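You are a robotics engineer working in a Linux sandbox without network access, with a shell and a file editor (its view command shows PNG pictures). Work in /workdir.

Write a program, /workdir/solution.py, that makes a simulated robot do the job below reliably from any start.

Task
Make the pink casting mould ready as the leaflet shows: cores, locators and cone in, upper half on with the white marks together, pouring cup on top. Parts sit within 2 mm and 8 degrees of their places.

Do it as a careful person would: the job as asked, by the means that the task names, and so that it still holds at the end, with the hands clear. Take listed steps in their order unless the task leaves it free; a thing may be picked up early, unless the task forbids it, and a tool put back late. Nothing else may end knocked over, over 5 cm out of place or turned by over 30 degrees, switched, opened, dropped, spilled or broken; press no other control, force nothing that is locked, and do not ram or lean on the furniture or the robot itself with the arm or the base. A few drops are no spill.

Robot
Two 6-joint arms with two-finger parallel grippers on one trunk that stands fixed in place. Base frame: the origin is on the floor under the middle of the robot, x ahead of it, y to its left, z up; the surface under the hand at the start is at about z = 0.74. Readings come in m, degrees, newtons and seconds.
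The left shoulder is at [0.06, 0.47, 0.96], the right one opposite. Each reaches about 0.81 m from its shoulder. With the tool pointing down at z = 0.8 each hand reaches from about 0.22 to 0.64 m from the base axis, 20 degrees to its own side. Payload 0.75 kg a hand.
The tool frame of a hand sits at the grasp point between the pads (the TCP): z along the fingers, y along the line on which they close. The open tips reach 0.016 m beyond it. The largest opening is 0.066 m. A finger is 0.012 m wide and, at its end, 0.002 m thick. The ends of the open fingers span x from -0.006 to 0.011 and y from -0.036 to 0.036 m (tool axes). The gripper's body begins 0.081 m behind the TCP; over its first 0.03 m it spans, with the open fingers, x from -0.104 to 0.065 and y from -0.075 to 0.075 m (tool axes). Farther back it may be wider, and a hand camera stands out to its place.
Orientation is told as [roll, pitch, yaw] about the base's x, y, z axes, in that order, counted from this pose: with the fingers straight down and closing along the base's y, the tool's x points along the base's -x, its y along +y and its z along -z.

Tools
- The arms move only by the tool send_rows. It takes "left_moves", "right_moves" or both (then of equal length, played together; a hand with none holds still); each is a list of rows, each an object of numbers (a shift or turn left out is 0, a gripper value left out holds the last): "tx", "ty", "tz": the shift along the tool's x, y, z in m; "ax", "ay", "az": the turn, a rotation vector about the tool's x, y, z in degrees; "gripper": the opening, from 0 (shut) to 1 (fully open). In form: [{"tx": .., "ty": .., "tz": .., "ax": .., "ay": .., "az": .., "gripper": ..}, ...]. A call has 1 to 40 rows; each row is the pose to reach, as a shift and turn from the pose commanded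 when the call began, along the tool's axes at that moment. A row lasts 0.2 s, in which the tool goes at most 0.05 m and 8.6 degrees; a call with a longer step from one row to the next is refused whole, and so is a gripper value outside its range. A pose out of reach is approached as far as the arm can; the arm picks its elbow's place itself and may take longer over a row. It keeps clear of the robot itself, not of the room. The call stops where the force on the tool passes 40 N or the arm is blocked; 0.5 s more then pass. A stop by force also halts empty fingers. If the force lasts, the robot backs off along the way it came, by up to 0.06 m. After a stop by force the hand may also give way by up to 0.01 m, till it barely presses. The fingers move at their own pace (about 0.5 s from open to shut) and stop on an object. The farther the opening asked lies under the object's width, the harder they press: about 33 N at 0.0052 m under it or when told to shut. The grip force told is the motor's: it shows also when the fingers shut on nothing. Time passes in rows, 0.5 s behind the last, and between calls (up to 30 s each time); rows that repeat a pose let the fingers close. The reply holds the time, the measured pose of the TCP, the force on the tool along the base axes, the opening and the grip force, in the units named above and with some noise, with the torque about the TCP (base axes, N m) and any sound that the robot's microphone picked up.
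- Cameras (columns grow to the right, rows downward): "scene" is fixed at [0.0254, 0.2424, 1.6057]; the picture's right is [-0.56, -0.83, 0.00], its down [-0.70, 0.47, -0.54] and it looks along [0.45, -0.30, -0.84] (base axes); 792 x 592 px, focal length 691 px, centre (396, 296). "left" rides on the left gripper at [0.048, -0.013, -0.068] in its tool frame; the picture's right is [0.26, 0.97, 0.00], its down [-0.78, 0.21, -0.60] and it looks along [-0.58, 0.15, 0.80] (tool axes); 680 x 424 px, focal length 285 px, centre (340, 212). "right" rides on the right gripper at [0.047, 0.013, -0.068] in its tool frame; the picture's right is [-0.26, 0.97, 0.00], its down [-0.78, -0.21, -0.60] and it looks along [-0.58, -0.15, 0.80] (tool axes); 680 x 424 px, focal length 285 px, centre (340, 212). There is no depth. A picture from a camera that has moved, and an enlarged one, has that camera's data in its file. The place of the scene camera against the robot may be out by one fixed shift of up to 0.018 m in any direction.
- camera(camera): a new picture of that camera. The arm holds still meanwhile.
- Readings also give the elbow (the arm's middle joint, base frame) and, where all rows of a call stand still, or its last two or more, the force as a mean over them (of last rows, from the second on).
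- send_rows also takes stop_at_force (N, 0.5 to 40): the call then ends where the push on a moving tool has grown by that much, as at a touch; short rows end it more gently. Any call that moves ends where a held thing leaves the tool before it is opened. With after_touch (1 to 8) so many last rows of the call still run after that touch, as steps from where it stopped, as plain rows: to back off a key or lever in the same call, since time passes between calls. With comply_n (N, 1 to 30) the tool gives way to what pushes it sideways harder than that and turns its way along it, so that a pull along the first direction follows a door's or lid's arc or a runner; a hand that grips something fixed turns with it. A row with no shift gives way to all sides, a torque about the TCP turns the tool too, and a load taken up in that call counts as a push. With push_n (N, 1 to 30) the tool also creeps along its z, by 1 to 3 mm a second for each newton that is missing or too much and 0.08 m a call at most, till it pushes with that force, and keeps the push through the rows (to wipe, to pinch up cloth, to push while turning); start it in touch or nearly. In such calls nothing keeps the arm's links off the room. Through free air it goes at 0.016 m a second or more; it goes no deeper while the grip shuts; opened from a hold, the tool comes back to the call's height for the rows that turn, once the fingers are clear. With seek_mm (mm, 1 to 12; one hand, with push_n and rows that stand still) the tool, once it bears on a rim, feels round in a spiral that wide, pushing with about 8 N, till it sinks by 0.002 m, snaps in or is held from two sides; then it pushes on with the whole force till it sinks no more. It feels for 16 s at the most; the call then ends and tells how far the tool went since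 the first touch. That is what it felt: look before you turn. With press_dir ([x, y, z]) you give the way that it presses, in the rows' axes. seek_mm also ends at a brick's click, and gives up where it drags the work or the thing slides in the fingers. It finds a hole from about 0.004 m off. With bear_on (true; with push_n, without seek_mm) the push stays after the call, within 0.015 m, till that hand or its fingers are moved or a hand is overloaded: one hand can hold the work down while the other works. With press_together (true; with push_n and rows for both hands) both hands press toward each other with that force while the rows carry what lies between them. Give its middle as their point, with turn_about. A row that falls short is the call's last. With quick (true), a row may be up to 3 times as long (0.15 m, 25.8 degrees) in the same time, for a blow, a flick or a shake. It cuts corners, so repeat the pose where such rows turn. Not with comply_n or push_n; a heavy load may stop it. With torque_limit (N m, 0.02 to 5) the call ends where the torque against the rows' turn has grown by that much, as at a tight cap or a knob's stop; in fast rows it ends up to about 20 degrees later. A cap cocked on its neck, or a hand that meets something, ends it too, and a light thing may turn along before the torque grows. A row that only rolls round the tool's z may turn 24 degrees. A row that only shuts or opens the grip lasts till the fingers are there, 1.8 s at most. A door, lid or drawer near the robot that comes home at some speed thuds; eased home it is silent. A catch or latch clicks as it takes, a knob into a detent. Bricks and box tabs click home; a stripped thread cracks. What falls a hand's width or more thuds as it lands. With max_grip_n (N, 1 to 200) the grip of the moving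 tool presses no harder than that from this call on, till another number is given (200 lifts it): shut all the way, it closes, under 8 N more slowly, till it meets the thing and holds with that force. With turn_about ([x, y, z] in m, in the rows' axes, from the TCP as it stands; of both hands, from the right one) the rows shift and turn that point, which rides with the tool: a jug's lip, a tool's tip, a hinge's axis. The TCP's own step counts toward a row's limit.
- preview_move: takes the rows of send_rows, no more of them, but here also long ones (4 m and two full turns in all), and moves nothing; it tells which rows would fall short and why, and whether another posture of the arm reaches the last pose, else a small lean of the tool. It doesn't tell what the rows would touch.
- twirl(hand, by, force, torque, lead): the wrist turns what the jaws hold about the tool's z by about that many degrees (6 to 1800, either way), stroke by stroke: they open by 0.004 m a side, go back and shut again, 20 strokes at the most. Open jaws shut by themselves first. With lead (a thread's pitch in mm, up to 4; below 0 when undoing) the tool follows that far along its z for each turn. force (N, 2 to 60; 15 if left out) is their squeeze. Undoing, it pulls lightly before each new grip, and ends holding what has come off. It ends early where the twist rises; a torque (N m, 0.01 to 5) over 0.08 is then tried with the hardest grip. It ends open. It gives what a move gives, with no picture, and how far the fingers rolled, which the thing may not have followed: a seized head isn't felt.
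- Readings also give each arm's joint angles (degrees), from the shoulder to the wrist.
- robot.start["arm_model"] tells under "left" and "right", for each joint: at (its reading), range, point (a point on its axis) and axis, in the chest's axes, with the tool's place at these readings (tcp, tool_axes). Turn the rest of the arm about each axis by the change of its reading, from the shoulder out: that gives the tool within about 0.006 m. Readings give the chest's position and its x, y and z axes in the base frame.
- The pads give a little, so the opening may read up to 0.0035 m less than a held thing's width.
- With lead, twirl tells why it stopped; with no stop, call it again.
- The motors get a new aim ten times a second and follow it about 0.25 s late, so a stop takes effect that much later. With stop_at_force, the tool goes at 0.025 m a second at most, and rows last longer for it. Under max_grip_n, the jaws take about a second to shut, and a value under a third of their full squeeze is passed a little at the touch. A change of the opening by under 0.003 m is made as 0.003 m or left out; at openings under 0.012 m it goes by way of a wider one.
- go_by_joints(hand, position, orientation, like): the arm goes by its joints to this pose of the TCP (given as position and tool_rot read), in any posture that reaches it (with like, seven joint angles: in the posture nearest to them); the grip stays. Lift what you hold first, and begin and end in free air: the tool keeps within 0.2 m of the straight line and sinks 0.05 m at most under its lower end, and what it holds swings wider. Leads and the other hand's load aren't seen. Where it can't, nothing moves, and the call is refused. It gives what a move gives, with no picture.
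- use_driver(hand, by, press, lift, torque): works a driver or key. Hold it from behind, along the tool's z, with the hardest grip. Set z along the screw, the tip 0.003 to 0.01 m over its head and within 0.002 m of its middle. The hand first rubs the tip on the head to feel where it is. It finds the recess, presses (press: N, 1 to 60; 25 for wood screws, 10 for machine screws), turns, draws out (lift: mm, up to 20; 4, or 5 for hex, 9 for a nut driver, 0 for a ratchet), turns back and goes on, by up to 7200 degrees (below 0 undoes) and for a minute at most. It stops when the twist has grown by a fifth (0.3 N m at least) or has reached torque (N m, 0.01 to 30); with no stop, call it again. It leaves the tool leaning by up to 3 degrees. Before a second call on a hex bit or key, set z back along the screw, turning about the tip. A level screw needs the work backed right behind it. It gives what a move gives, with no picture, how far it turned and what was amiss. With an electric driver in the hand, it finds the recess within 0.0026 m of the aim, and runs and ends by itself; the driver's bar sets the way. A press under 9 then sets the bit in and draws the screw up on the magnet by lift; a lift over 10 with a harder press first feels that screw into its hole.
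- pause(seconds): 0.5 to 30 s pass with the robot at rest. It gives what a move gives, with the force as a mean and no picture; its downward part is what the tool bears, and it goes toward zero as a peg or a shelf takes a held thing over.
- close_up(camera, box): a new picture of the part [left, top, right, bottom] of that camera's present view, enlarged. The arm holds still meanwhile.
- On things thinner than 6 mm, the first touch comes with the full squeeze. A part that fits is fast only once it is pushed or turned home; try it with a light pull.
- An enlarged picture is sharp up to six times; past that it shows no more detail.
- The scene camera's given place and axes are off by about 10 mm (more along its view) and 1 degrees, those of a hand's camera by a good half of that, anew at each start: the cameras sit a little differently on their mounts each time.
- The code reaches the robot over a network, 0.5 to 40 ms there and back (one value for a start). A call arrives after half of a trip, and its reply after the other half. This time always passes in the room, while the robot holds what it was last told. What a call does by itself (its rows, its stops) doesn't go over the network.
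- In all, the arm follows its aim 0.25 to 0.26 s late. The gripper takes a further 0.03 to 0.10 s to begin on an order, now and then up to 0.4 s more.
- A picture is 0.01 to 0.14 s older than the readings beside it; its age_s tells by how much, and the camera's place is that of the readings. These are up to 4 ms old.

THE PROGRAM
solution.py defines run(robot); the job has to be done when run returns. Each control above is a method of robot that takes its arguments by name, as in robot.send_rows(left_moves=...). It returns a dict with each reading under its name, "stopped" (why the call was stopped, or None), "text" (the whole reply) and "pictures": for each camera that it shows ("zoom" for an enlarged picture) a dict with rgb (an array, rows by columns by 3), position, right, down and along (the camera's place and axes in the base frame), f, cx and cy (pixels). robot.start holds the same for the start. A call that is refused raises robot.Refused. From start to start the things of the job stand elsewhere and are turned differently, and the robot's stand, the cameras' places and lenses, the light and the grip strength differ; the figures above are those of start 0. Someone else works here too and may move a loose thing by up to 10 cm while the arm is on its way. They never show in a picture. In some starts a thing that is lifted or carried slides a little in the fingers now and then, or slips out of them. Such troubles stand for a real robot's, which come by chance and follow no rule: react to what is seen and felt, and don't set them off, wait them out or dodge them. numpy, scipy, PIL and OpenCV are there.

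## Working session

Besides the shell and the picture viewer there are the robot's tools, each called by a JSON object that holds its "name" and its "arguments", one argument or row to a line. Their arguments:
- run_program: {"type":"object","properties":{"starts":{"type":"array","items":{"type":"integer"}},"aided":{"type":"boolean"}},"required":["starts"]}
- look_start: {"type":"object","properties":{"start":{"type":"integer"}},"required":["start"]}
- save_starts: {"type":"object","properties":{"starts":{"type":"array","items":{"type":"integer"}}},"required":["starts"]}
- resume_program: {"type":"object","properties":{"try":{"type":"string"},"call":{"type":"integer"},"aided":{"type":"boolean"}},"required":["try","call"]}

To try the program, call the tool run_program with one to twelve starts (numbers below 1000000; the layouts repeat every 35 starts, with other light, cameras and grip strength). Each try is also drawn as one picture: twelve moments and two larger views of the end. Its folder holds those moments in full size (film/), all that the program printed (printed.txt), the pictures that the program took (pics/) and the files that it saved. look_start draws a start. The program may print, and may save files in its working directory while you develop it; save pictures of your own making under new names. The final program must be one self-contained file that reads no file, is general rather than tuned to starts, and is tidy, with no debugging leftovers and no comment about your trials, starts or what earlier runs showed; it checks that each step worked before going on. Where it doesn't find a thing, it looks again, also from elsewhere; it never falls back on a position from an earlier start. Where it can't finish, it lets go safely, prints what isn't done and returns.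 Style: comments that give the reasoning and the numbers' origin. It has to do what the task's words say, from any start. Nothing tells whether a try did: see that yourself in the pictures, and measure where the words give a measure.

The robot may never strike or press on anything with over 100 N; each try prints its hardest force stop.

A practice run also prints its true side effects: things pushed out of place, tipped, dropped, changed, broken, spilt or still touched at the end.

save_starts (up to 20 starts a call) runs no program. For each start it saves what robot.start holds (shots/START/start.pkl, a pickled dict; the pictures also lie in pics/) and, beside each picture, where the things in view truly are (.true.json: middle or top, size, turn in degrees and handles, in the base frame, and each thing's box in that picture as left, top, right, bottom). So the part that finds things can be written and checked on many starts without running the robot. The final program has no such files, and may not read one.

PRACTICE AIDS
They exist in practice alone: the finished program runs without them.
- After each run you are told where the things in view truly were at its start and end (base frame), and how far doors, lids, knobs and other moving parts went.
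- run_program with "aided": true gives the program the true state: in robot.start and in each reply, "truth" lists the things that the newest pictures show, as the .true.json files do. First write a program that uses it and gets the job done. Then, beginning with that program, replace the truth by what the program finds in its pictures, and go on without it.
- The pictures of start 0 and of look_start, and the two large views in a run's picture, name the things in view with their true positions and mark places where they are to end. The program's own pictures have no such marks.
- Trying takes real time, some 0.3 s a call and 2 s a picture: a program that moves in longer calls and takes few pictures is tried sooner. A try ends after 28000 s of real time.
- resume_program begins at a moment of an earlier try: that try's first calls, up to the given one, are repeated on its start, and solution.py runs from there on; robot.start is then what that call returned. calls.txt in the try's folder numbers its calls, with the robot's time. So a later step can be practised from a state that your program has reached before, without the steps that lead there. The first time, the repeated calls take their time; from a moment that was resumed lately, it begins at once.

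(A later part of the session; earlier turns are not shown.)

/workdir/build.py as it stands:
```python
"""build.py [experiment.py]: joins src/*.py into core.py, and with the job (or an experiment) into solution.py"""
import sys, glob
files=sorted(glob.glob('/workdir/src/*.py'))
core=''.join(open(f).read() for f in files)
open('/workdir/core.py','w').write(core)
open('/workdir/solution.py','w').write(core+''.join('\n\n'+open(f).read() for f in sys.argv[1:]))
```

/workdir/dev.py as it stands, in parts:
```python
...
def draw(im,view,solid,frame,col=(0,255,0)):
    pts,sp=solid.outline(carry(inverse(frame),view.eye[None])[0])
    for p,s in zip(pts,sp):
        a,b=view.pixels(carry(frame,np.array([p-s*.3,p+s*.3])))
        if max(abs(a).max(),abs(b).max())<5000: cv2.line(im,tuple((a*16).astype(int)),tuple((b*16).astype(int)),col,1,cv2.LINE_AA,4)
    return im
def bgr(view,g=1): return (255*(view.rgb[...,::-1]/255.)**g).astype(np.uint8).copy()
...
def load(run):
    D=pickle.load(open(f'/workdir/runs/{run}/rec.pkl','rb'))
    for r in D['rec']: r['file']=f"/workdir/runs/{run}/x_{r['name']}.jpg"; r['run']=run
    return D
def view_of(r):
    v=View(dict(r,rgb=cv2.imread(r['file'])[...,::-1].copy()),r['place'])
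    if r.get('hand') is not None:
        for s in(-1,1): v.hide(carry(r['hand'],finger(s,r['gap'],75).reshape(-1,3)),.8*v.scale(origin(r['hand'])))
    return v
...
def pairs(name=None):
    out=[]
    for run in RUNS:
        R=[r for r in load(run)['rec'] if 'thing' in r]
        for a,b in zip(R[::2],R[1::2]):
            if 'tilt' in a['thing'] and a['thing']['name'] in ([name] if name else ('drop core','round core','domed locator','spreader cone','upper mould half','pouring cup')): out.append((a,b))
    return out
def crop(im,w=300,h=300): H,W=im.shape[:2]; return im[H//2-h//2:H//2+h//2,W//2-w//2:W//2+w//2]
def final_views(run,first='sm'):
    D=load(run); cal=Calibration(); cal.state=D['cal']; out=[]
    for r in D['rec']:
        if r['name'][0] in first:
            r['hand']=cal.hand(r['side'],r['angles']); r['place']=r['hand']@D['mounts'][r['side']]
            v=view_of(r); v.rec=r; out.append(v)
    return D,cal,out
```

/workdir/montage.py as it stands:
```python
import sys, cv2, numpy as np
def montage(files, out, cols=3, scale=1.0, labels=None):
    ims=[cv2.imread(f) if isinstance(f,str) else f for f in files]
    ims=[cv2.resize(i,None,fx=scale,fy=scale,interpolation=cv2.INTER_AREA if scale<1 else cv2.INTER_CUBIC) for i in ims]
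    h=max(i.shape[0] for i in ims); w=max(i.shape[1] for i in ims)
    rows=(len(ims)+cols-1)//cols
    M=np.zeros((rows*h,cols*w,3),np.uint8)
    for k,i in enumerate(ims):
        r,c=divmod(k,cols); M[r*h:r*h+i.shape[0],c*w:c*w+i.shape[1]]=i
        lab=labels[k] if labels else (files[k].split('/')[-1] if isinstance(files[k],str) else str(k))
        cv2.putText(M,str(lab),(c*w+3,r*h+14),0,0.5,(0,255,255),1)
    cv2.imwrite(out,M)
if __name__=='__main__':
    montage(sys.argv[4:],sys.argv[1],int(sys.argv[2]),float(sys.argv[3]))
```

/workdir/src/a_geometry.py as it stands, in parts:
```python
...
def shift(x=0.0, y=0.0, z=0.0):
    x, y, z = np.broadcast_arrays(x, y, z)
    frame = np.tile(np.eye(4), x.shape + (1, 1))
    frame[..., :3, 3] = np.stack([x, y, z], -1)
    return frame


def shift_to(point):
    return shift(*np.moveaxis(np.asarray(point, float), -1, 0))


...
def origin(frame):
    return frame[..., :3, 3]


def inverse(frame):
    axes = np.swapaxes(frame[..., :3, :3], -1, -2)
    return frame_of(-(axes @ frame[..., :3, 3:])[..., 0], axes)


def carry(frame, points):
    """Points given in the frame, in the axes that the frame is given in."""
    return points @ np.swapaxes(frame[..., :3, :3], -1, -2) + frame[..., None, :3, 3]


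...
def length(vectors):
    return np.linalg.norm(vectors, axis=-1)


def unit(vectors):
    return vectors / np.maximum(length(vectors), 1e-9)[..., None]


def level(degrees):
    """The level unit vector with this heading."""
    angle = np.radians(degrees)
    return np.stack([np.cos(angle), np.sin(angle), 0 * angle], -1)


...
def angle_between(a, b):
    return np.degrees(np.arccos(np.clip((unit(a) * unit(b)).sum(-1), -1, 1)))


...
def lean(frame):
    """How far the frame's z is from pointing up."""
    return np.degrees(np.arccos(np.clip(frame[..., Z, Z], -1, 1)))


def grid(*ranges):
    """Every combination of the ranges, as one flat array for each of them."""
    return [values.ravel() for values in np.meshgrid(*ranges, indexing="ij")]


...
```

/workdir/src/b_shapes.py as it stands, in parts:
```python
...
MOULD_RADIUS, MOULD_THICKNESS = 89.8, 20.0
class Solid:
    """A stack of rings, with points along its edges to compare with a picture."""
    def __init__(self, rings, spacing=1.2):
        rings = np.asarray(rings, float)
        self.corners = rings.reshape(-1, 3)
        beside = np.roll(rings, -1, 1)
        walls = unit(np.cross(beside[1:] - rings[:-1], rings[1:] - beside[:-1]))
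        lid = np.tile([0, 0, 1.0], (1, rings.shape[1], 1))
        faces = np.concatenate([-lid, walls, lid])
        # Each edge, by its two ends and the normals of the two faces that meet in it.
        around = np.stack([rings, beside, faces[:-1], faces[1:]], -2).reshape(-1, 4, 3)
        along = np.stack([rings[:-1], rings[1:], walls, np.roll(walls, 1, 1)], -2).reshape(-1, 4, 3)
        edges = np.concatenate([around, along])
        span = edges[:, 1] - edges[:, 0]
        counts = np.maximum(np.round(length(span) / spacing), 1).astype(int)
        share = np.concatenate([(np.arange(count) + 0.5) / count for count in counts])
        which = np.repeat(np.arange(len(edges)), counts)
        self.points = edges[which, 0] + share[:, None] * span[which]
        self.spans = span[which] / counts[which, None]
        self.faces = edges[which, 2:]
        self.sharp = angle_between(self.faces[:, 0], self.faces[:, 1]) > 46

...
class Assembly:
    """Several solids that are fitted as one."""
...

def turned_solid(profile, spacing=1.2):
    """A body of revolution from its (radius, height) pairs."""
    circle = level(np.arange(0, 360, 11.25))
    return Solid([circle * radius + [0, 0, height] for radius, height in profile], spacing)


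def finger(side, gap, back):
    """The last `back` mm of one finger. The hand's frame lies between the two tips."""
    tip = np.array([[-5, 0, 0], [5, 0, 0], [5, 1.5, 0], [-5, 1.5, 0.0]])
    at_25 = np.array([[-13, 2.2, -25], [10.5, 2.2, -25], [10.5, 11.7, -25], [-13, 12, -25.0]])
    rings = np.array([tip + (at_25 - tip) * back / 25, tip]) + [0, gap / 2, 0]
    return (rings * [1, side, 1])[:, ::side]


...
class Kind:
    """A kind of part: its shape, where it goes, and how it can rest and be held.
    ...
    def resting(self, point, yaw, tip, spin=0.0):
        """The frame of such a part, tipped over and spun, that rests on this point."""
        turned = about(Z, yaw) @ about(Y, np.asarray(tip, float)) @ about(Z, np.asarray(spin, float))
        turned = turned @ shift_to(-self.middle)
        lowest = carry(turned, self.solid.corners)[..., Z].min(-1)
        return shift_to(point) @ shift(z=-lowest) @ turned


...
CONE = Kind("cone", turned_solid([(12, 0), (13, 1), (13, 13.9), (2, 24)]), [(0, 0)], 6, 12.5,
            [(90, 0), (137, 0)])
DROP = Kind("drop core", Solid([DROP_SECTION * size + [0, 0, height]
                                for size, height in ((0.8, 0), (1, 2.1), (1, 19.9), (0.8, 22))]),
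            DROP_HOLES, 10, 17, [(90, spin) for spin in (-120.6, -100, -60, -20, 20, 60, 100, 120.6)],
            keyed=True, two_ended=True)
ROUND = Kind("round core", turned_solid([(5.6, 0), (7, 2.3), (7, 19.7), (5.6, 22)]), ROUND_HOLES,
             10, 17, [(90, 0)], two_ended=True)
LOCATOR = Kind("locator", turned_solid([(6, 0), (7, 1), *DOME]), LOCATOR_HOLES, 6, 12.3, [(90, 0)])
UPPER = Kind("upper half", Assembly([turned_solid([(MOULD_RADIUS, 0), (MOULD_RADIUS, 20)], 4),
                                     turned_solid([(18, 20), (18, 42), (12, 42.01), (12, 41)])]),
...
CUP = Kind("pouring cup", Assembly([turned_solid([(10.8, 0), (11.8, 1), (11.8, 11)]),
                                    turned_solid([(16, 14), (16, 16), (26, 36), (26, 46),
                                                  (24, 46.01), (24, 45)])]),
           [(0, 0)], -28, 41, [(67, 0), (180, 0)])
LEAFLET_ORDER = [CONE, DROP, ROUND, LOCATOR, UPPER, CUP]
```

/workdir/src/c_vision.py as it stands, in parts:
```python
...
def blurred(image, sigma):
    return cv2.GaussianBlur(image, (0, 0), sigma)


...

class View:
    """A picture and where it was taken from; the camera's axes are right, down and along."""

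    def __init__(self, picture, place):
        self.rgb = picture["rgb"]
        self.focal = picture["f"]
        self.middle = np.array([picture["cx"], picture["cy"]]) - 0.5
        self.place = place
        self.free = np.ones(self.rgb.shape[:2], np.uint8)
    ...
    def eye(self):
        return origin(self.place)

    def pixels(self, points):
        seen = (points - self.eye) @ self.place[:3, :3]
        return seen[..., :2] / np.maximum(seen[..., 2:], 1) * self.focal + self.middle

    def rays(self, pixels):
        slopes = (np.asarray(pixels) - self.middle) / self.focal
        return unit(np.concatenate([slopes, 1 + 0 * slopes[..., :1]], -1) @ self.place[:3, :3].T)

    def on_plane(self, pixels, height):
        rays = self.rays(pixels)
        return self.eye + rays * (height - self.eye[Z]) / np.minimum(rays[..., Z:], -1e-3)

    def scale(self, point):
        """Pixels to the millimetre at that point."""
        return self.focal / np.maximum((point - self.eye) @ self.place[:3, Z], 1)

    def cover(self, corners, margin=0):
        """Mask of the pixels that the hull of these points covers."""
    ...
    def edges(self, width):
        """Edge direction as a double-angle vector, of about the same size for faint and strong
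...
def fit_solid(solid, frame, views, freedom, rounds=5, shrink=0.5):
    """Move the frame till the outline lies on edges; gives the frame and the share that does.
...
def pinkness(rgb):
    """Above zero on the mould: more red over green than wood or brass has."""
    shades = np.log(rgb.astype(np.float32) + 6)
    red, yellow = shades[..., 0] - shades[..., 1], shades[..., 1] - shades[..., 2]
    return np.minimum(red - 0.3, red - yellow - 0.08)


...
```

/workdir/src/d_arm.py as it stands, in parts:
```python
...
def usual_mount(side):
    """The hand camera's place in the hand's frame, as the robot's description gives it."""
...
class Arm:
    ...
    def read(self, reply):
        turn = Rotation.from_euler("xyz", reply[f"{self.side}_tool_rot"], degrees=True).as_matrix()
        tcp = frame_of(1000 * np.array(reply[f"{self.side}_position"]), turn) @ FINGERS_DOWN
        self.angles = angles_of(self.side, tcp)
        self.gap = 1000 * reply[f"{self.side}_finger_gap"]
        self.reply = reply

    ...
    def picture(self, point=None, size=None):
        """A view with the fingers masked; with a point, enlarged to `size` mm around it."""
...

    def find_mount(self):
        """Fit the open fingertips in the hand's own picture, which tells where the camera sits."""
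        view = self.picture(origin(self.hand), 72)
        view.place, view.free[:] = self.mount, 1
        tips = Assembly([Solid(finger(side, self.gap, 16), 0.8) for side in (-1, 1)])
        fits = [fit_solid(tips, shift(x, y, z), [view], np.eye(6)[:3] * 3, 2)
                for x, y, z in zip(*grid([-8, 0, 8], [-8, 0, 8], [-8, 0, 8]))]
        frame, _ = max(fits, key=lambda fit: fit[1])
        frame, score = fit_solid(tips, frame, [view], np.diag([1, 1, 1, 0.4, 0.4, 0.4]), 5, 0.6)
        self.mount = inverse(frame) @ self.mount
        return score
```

View /workdir/v/m.png

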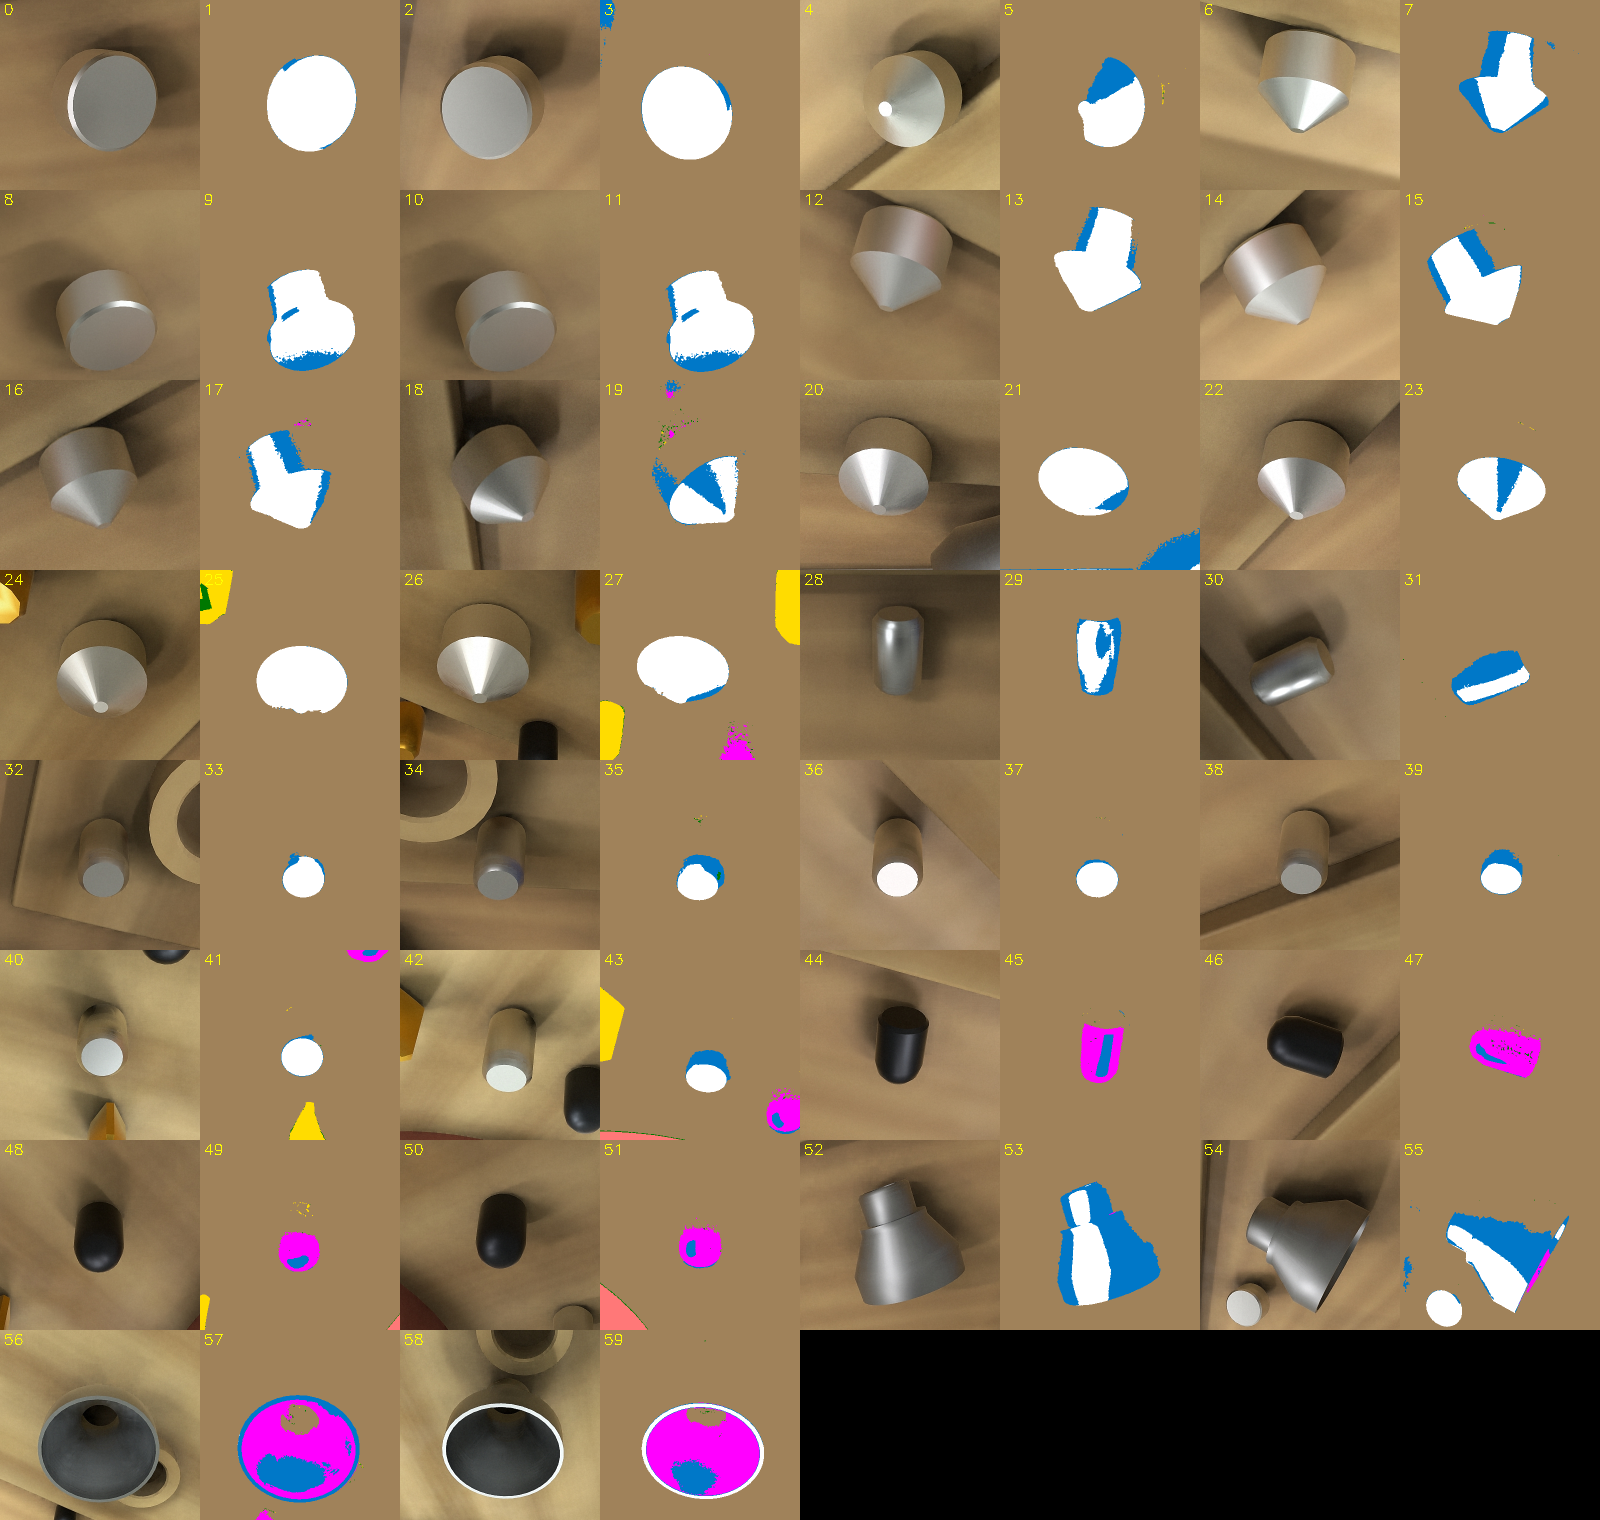

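```bash
cd /workdir && python3 - <<'E'
s=open('src/d_arm.py').read()
a=s.index("    def find_mount(self):")
s=s[:a]+'''    def find_mount(self):
        """Find the open fingertips in the hand's own picture, which tells where the camera sits.

        Gives how well their silhouettes fit, and that mount.
        """
        view = self.picture(origin(self.hand), 80)
        view.place, view.free[:] = usual_mount(self.side), 1
        tips = Assembly([Solid(finger(side, self.gap, 16), 0.8) for side in (-1, 1)])
        bright = view.rgb.max(-1).clip(55, 100).astype(float)

        def likeness(frame):
            shares = []
            for side in (-1, 1):
                whole, tip = (carry(frame, finger(side, self.gap, back).reshape(-1, 3))
                              for back in (75, 1))
                near = view.cover(tip, 5 * view.scale(origin(frame))) > 0
                shares.append(correlation(bright[near], 1.0 - view.cover(whole)[near]))
            return np.mean(shares)

        frames = [fit_solid(tips, shift(x, y, z), [view], np.eye(6)[:3] * 3, 2)[0]
                  for x, y, z in zip(*grid([-8, 0, 8], [-8, 0, 8], [-8, 0, 8]))]
        fits = [fit_solid(tips, frame, [view], np.diag([1, 1, 1, 0.4, 0.4, 0.4]), 5, 0.6)
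                for frame in sorted(frames, key=likeness)[-6:]]
        frame, _ = max(fits, key=lambda fit: fit[1] + likeness(fit[0]))
        return likeness(frame), inverse(frame) @ view.place
'''
open('src/d_arm.py','w').write(s)
s=open('src/c_vision.py').read()
s=s.replace('''class View:''','''def correlation(a, b):
    return ((a - a.mean()) * (b - b.mean())).mean() / (a.std() * b.std() + 1e-9) if len(a) else 0.0


class View:''',1)
open('src/c_vision.py','w').write(s)
E
cat > src/c_wparts.py <<'E'


# ---------------------------------------------------------------------------
# Recognising a part from close by
# ---------------------------------------------------------------------------

UNSEEN, WOOD, PINK, BRASS, DARK, GREY, WHITE, OTHER = range(8)
# Log brightness, log red over green and log green over blue of the bench's wood.
USUAL_WOOD = np.array([4.75, 0.18, 0.35])


def colours(view):
    """The colour class of each pixel, taken relative to the wood, which cancels a colour cast."""
    rgb = blurred(view.rgb.astype(np.float32), 0.8)
    red, green, blue = np.moveaxis(np.log(rgb + 6), -1, 0)
    tones = np.dstack([green, red - green, green - blue])
    woody = (abs(tones - USUAL_WOOD) < [0.8, 0.1, 0.15]).all(-1) & (view.free > 0)
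    wood = np.median(tones[woody], 0) if woody.mean() > 0.03 else USUAL_WOOD
    light, redder, yellower = np.moveaxis(tones - wood, -1, 0)
    neutral = (abs(redder + 0.13) < 0.13) & (abs(yellower + 0.3) < 0.18)
    classes = {UNSEEN: view.free == 0, PINK: pinkness(rgb) > 0,
               BRASS: (yellower > 0.25) & (redder > -0.12), DARK: neutral & (light < -0.7),
               GREY: neutral & (light < 0), WHITE: neutral,
               WOOD: (abs(redder) < 0.11) & (abs(yellower) < 0.25)}
    return np.select(list(classes.values()), list(classes), OTHER).astype(np.uint8)


def shrunk(mask, pixels):
    return cv2.distanceTransform(mask.astype(np.uint8), cv2.DIST_L2, 5) > pixels


def grown(mask, pixels):
    return ~shrunk(~mask, pixels)


def opened(mask, pixels):
    """The mask without what is thinner than twice that."""
    return grown(shrunk(mask, pixels), pixels)


class Patch:
    """The patch of brass, steel or black nearest to a point; its area is 0 if there is none."""

    def __init__(self, view, point):
        labels, scale, self.view, self.area = colours(view), view.scale(point), view, 0.0
        pixel, nearest = view.pixels(point), 22 * scale
        for family in ([BRASS], [DARK, GREY, WHITE]):
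            mask = opened(np.isin(labels, family), 1.2 * scale).astype(np.uint8)
            count, numbers, stats, middles = cv2.connectedComponentsWithStats(mask)
            for number in range(1, count):
                area = stats[number, cv2.CC_STAT_AREA] / scale**2
                distance = length(middles[number] - pixel) - 0.25 * np.sqrt(area) * scale
                if 35 < area < 3500 and distance < nearest:
                    nearest, self.area, self.mask = distance, area, numbers == number
                    self.ray = view.rays(middles[number])
        if self.area:
            self.shares = np.bincount(labels[self.mask], minlength=8) / self.mask.sum()

    def kinds(self):
        """What it may be. The limits are wide, as polished sides take on the wood's colour."""
        dark = self.shares[DARK]
        if self.shares[BRASS]:
            return [DROP]
        fitting = {LOCATOR: self.area < 450 and dark > 0.15, ROUND: self.area < 450 and dark < 0.5,
                   CONE: 150 < self.area < 900 and dark < 0.5, CUP: self.area > 600}
        return [kind for kind in fitting if fitting[kind]]

    def share_inside(self, kind, frame):
        corners = carry(frame, kind.solid.corners)
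        return self.view.cover(corners, self.view.scale(origin(frame)))[self.mask].mean()


def meeting_point(patches, point):
    """Where the sight lines to the patches meet; along a single line it stays near the point."""
    across = [np.eye(3) - np.outer(patch.ray, patch.ray) for patch in patches]
    pull = sum(part @ (patch.view.eye - point) for part, patch in zip(across, patches))
    return point + np.linalg.solve(sum(across) + 0.01 * np.eye(3), pull)


def guesses(kind, point):
    """Frames for each way in which such a part may stand, lean or lie, with its top at the point."""
    for tip, spin in [*kind.rests, (35, 0)]:
        yaws = np.arange(0, 180 if kind.two_ended and tip == 90 else 360, 22.5)
        for yaw in yaws if tip % 180 or kind.keyed else [0.0]:
            frame = kind.resting(np.zeros(3), yaw, tip, spin)
            corners = carry(frame, kind.solid.corners)
            top = corners[corners[:, Z] > (0 if kind is DROP else 0.55) * corners[:, Z].max() - 1]
            yield shift_to(point - (top.min(0) + top.max(0)) / 2) @ frame


def recognise(patches, point):
    """The kind, frame and score of the part that explains these patches best."""
    views, point = [patch.view for patch in patches], meeting_point(patches, point)

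    def fit(kind, frame, *search):
        frame, score = fit_solid(kind.solid, frame, views, *search)
        return kind, frame, score * np.mean([patch.share_inside(kind, frame) for patch in patches])

    best = (None, None, 0.0)
    for kind in {kind for patch in patches for kind in patch.kinds()}:
        wide = 5 if kind is CUP else 2.5
        fits = [fit(kind, frame, np.diag([wide, wide, wide, 6, 6, 6]), 2)
                for frame in guesses(kind, point)]
        for _, frame, _ in sorted(fits, key=lambda found: -found[2])[:6]:
            found = fit(kind, frame, np.diag([1, 1, 1, 5, 5, 5.0]), 6, 0.6)
            best = max(best, found, key=lambda found: found[2])
    return best
E
python3 build.py && cat > t1.py <<'E'
from dev import *
KN={'drop core':DROP,'round core':ROUND,'domed locator':LOCATOR,'spreader cone':CONE,'pouring cup':CUP}
rng=np.random.default_rng(0); S={}; ims=[]; L=[]; t0=time.time()
for a,b in pairs():
    t=a['thing']
    if t['name'] not in KN: continue
    c=np.array(t['centre'])*1000; p=np.r_[c[:2]+rng.normal(size=2)*4,762]
    V=[view_of(a),view_of(b)]; P=[Patch(V[0],p)]
    if P[0].area: p=meeting_point(P,p)
    P.append(Patch(V[1],p)); P=[q for q in P if q.area]
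    k,f,sc=recognise(P,p) if P else (None,None,0)
    l=f is not None and lean(f); l=min(l,180-l) if k and k.two_ended else l; tt=min(t['tilt'],180-t['tilt']) if k and k.two_ended else t['tilt']
    ok=k is KN[t['name']] and abs(l-tt)<4
    S.setdefault(t['name'],[]).append((sc,l-tt))
    if not ok or sc<.5:
        print(a['run'],a['name'],t['name'],t['tilt'],'->',k and k.name,'%.0f %.2f'%(l,sc),[round(q.area) for q in P],'angle %.0f'%angle_between(V[0].eye-c,V[1].eye-c))
        for v in V: ims.append(crop(draw(bgr(v,.8),v,k.solid,f) if k else bgr(v),400,380)); L.append(a['run'][4:]+a['name'])
for n,s in S.items(): s=np.array(s); print(n,len(s),np.percentile(s[:,0],[5,50,95]),np.percentile(abs(s[:,1]),[50,90]))
print(time.time()-t0)
montage(ims[:48],'v/m.png',8,.5,L)
E
python3 t1.py
```

```text
009_start20 p2_0 pouring cup 68 -> pouring cup 68 0.35 [1889, 1377] angle 45
009_start20 p6_0 spreader cone 137 -> cone 43 0.55 [483, 473] angle 46
009_start6 p4_0 pouring cup 0 -> pouring cup 1 0.42 [2346, 35] angle 57
009_start6 p11_0 domed locator 90 -> locator 53 0.68 [147] angle 55
010_start0 p0_0 drop core 0 -> drop core 1 0.50 [294, 197] angle 49
010_start0 p2_0 pouring cup 0 -> pouring cup 1 0.39 [2190, 1863] angle 56
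010_start0 p3_0 domed locator 0 -> locator 6 0.96 [101] angle 55
010_start13 p2_0 pouring cup 0 -> pouring cup 0 0.41 [2129, 1892] angle 55
010_start16 p0_0 domed locator 90 -> locator 73 0.87 [88] angle 56
010_start16 p1_0 pouring cup 67 -> pouring cup 67 0.23 [3085] angle 49
010_start16 p11_0 drop core 0 -> drop core 1 0.44 [239, 317] angle 54
010_start18 p2_0 pouring cup 0 -> pouring cup 1 0.46 [1996, 1791] angle 53
010_start18 p9_0 domed locator 0 -> None 0 0.00 [] angle 59
010_start18 p10_0 domed locator 0 -> locator 7 0.80 [80, 79] angle 5
010_start2 p6_0 drop core 0 -> None 0 0.00 [] angle 58
010_start23 p3_0 pouring cup 0 -> pouring cup 1 0.48 [2267, 1648] angle 55
010_start34 p3_0 pouring cup 0 -> pouring cup 1 0.41 [1958, 1603] angle 59
010_start34 p12_0 spreader cone 137 -> cone 43 0.64 [517, 488] angle 41
round core 40 [0.57 0.67 0.83] [0.51 0.95]
pouring cup 10 [0.28 0.41 0.53] [0.58 1.1 ]
domed locator 30 [0.63 0.79 0.88] [0.47 5.67]
drop core 40 [0.49 0.64 0.77] [0.52 0.96]
spreader cone 10 [0.56 0.7  0.89] [ 0.62 93.97]
58.94921350479126
```

View /workdir/v/m.png

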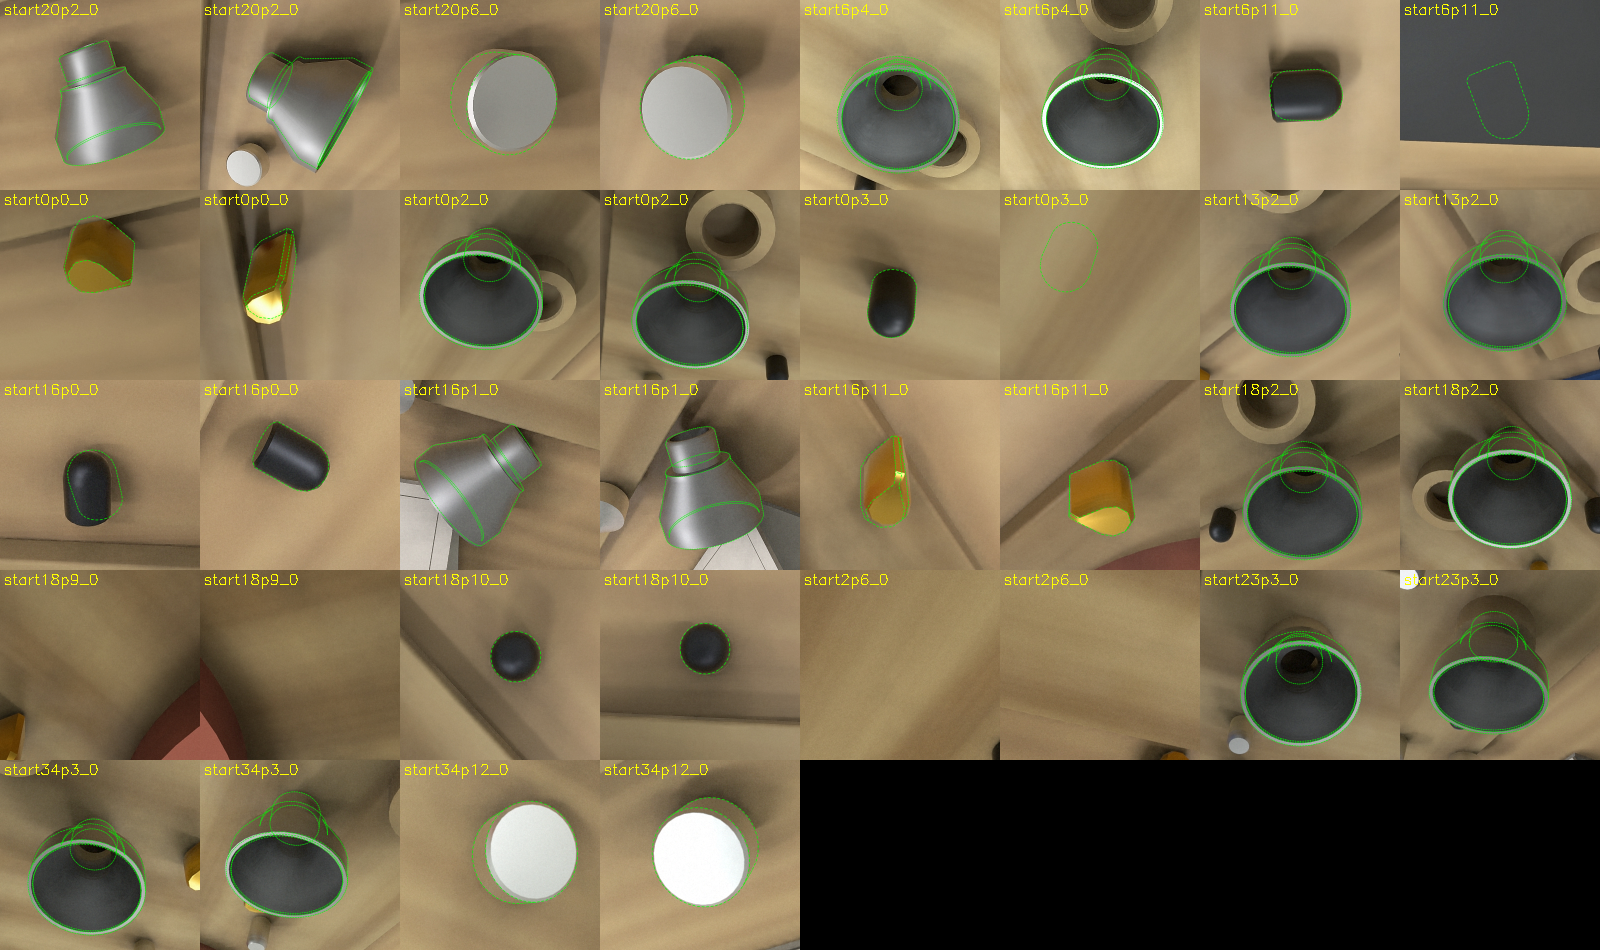

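```bash
cd /workdir && cat > t1.py <<'E'
from dev import *
D,cal,V=final_views('010_start16','s'); ims=[]
for k in (0,1,4,5,6,10,11):
    v=V[k]; im=bgr(v,.55)
    for x,z,col in((150,960,(0,0,255)),(150,900,(0,255,0)),(120,960,(255,0,0)),(120,900,(0,255,255))):
        P=np.c_[np.full(200,x),np.linspace(-600,600,200),np.full(200,z)]; P=P[(P-v.eye)@v.place[:3,2]>20]
        for p in v.pixels(P): cv2.circle(im,tuple(p.astype(int).tolist()),1,col,-1)
    ims.append(im); print(k,v.eye)
montage(ims,'v/m.png',3,.8)
import pickle; print(pickle.load(open('shots/0/start.pkl','rb')).keys())
E
python3 t1.py
```

```text
0 [ 311.14 -268.51 1056.07]
1 [ 428.57 -260.71 1050.12]
4 [ 473.67  -67.06 1047.97]
5 [ 311.29  -47.65 1048.8 ]
6 [ 264.55  274.33 1043.69]
10 [ 449.28   89.14 1053.21]
11 [ 286.75   81.86 1047.97]
dict_keys(['stopped', 'text', 'clock', 'left_position', 'left_tool_rot', 'left_wrist_force', 'left_ft_torque', 'left_finger_gap', 'left_gripper_force', 'left_joint angles', 'left_elbow', 'right_position', 'right_tool_rot', 'right_wrist_force', 'right_ft_torque', 'right_finger_gap', 'right_gripper_force', 'right_joint angles', 'right_elbow', 'chest position', 'chest axes', 'pictures', 'arm_model'])
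```

View /workdir/v/m.png

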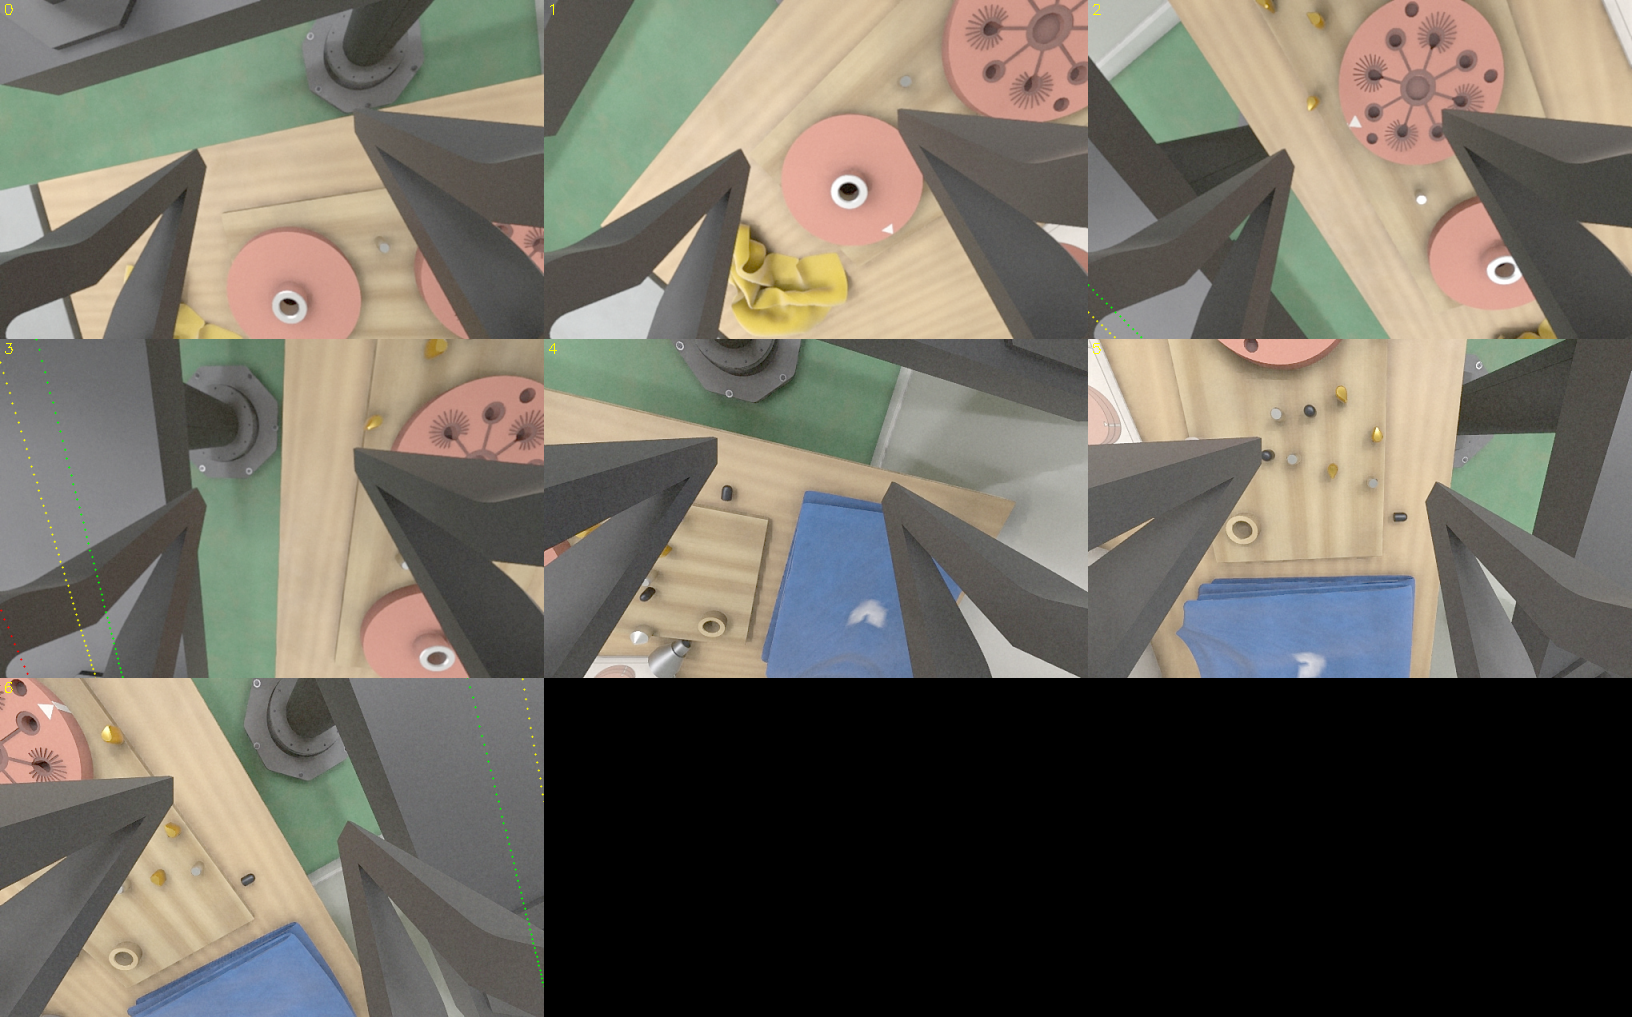

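```bash
cd /workdir && cat > t1.py <<'E'
from dev import *
D,cal,V=final_views('010_start16','s')
top={5:[(145,0),(160,151)],4:[(0,115),(77,212)],0:[(0,84),(300,0)],11:[(350,0),(420,170)],10:[(524,0),(487,216)]}
bot={5:[(181,0),(192,140)],4:[(0,63),(108,195)],0:[(62,95),(395,0)],11:[(320,0),(372,150)],10:[(489,0),(445,191)],6:[(266,0),(544,83)]}
for S in(top,bot):
    A=[];b=[]
    for k,ps in S.items():
        for p in ps:
            r=V[k].rays(np.array(p)/.8); n=unit(np.array([r[2],-r[0]])); A.append(n); b.append(n@V[k].eye[[0,2]])
    x=np.linalg.lstsq(A,b,rcond=None)[0]; print(x,np.array(A)@x-b)
print(V[0].on_plane(np.array([0,84])/.8,800))
R=[r for r in load('009_start6')['rec'] if r['name']=='p11_1'][0]; print(origin(R['place']),origin(R['hand']),R['angles'])
E
python3 t1.py
```

```text
[163.67 808.84] [ 1.07 -4.27  2.91 -0.46 -7.    5.93  2.   -0.41  9.46 -9.2 ]
[183.86 777.98] [ 2.15 -0.39 -1.68  1.32 -6.95 -1.23 -5.61  8.2   1.08  1.97  0.89  0.44]
[ 149.83 -654.48  800.  ]
[151.64 -46.24 865.02] [211.54 -30.07 810.21] [ 78.14  25.76  13.54 -25.74  41.06  71.42]
```

```bash
cd /workdir && python3 - <<'E'
s=open('src/b_shapes.py').read()
a=s.index("def turned_solid"); b=s.index("def finger")
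s=s[:a]+'''class Turned(Solid):
    """A body of revolution from its (radius, height) pairs, perhaps with a bore in its top."""

    def __init__(self, profile, bore=None):
        self.radii, self.heights = np.array(profile, float).T
        top, widest = self.heights[-1], self.radii.max()
        self.hollow = bore is not None
        if self.hollow:
            profile = [*profile, (bore, top + 0.01), (bore, top - 1.5)]
        circle = level(np.linspace(0, 360, 32 if widest < 20 else 96, endpoint=False))
        super().__init__([circle * radius + [0, 0, height] for radius, height in profile],
                         1.2 if widest < 20 else 3)

    def outline(self, eye):
        points, spans = super().outline(eye)
        if not self.hollow:
            return points, spans
        # The two hollow parts are not convex, so they hide some of their own edges.
        sights = points[:, None] + unit(eye - points)[:, None] * np.geomspace(0.6, 60, 16)[:, None]
        inside = ((length(sights[..., :2]) < np.interp(sights[..., Z], self.heights, self.radii) - 0.4)
                  & (sights[..., Z] > 0.1) & (sights[..., Z] < self.heights[-1] - 0.1)).any(1)
        return points[~inside], spans[~inside]


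'''+s[b:]
s=s.replace("self.faces[:, 1]) > 46","self.faces[:, 1]) > 43")
a=s.index('UPPER = Kind'); b=s.index("LEAFLET_ORDER")
s=s[:a]+'''UPPER = Kind("upper half", Turned([(MOULD_RADIUS, 0), (MOULD_RADIUS, 20), (18, 20.01), (18, 42)], 12),
             [(0, 0)], 0, 31, keyed=True)
CUP = Kind("pouring cup", Turned([(10.8, 0), (11.8, 1), (11.8, 14), (16, 14.01), (16, 16), (26, 36),
                                  (26, 46)], 24), [(0, 0)], -28, 41, [(67, 0), (180, 0)])
'''+s[b:]
s=s.replace("turned_solid(","Turned(")
open('src/b_shapes.py','w').write(s)
E
cat > t2.py <<'E'
from dev import *
for a,b in pairs('domed locator')[::2]:
    v=view_of(a); c=np.array(a['thing']['centre'])*1000; s=np.log(blurred(v.rgb.astype(np.float32),.8)+6)[...,1]; cl=colours(v); w=np.median(s[cl==WOOD])
    m=v.cover(c+level(np.arange(0,360,30.))*3)>0
    print(a['run'],np.percentile(s[m]-w,[10,50,90]),'rest',np.percentile(s[(cl==WOOD)&(v.cover(c+level(np.arange(0,360,30.))*18)==0)]-w,[.1,1,5]))
E
python3 build.py; python3 t2.py
```

```text
009_start20 [-1.34 -0.79 -0.35] rest [-0.56 -0.33 -0.13]
009_start20 [-1.96 -1.73 -1.54] rest [-0.69 -0.63 -0.54]
009_start6 [-1.61 -1.48 -1.25] rest [-1.26 -0.74 -0.45]
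010_start0 [-1.93 -1.78 -1.6 ] rest [-0.37 -0.23 -0.17]
010_start0 [-1.33  0.14  0.18] rest [-1.27 -0.69 -0.36]
010_start13 [-1.71 -1.64 -1.52] rest [-0.96 -0.57 -0.24]
010_start16 [-1.66 -1.54 -1.4 ] rest [-0.86 -0.68 -0.55]
010_start16 [-1.57 -1.45 -1.19] rest [-1.16 -0.76 -0.51]
010_start18 [0.13 0.17 0.2 ] rest [-1.01 -0.89 -0.66]
010_start2 [-1.59 -1.44 -1.3 ] rest [-0.29 -0.25 -0.21]
010_start2 [-2.   -1.85 -1.57] rest [-0.53 -0.47 -0.32]
010_start23 [-1.44 -1.22 -0.67] rest [-0.41 -0.33 -0.18]
010_start31 [-1.78 -1.67 -1.56] rest [-1.5  -1.35 -0.78]
010_start31 [-1.81 -1.72 -1.64] rest [-0.98 -0.65 -0.35]
010_start34 [-1.64 -1.46 -0.24] rest [-1.07 -0.56 -0.25]
```

```bash
cd /workdir && python3 - <<'E'
s=open('src/c_wparts.py').read()
s=s.replace("DARK: neutral & (light < -0.7),","DARK: light < -1.2 + 0.5 * neutral,")
open('src/c_wparts.py','w').write(s)
E
python3 build.py; cat > t1.py <<'E'
from dev import *
import sys
KN={'drop core':DROP,'round core':ROUND,'domed locator':LOCATOR,'spreader cone':CONE,'pouring cup':CUP}
rng=np.random.default_rng(int(sys.argv[1])); S={}; ims=[]; L=[]; t0=time.time()
for a,b in pairs():
    t=a['thing']
    if t['name'] not in KN: continue
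    c=np.array(t['centre'])*1000; p=np.r_[c[:2]+rng.normal(size=2)*4,762]
    V=[view_of(a),view_of(b)]; P=[Patch(V[0],p)]
    if P[0].area: p=meeting_point(P,p)
    P.append(Patch(V[1],p)); P=[q for q in P if q.area]
    k,f,sc=recognise(P,p) if P else (None,None,0)
    l=f is not None and lean(f); l=min(l,180-l) if k and k.two_ended else l; tt=min(t['tilt'],180-t['tilt']) if k and k.two_ended else t['tilt']
    ok=k is KN[t['name']] and abs(l-tt)<4
    S.setdefault(t['name'],[]).append((sc,l-tt))
    if not ok or sc<.5:
        print(a['run'],a['name'],t['name'],t['tilt'],'->',k and k.name,'%.0f %.2f'%(l,sc),[round(q.area) for q in P],'angle %.0f'%angle_between(V[0].eye-c,V[1].eye-c))
        for v in V: ims.append(crop(draw(bgr(v,.8),v,k.solid,f) if k else bgr(v),400,380)); L.append(a['run'][4:]+a['name'])
    elif tt>5: print('   ok',a['run'],t['name'],tt,'%.0f %.2f'%(l,sc))
for n,s in S.items(): s=np.array(s); print(n,len(s),np.percentile(s[:,0],[5,50,95]),np.percentile(abs(s[:,1]),[50,90]))
print(time.time()-t0)
montage(ims[:48],'v/m.png',8,.5,L)
E
python3 t1.py 1
```

```text
   ok 009_start20 pouring cup 68 68 0.54
   ok 009_start20 domed locator 90 89 0.52
   ok 009_start20 spreader cone 137 137 0.55
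   ok 009_start6 spreader cone 33 34 0.86
   ok 009_start6 drop core 90 89 0.77
   ok 009_start6 domed locator 90 90 0.85
010_start0 p0_0 drop core 0 -> drop core 2 0.50 [306, 201] angle 49
010_start0 p3_0 domed locator 0 -> locator 5 0.96 [190] angle 55
   ok 010_start0 spreader cone 137 137 0.68
   ok 010_start13 spreader cone 36 37 0.71
   ok 010_start16 domed locator 90 90 0.62
010_start16 p1_0 pouring cup 67 -> pouring cup 67 0.36 [3343] angle 49
010_start16 p11_0 drop core 0 -> drop core 1 0.44 [243, 319] angle 54
010_start18 p9_0 domed locator 0 -> None 0 0.00 [] angle 59
010_start18 p10_0 domed locator 0 -> locator 7 0.80 [94, 106] angle 5
010_start2 p6_0 drop core 0 -> None 0 0.00 [] angle 58
   ok 010_start2 spreader cone 35 35 0.75
   ok 010_start2 drop core 90 89 0.62
   ok 010_start2 drop core 90 90 0.69
   ok 010_start23 round core 90 89 0.60
   ok 010_start31 pouring cup 67 67 0.73
   ok 010_start34 drop core 90 90 0.81
   ok 010_start34 spreader cone 137 137 0.76
round core 40 [0.56 0.67 0.83] [0.5  0.91]
pouring cup 10 [0.44 0.59 0.73] [0.47 0.8 ]
domed locator 30 [0.57 0.79 0.88] [0.42 1.73]
drop core 40 [0.49 0.64 0.77] [0.46 1.05]
spreader cone 10 [0.57 0.72 0.89] [0.28 0.61]
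54.84882378578186
```

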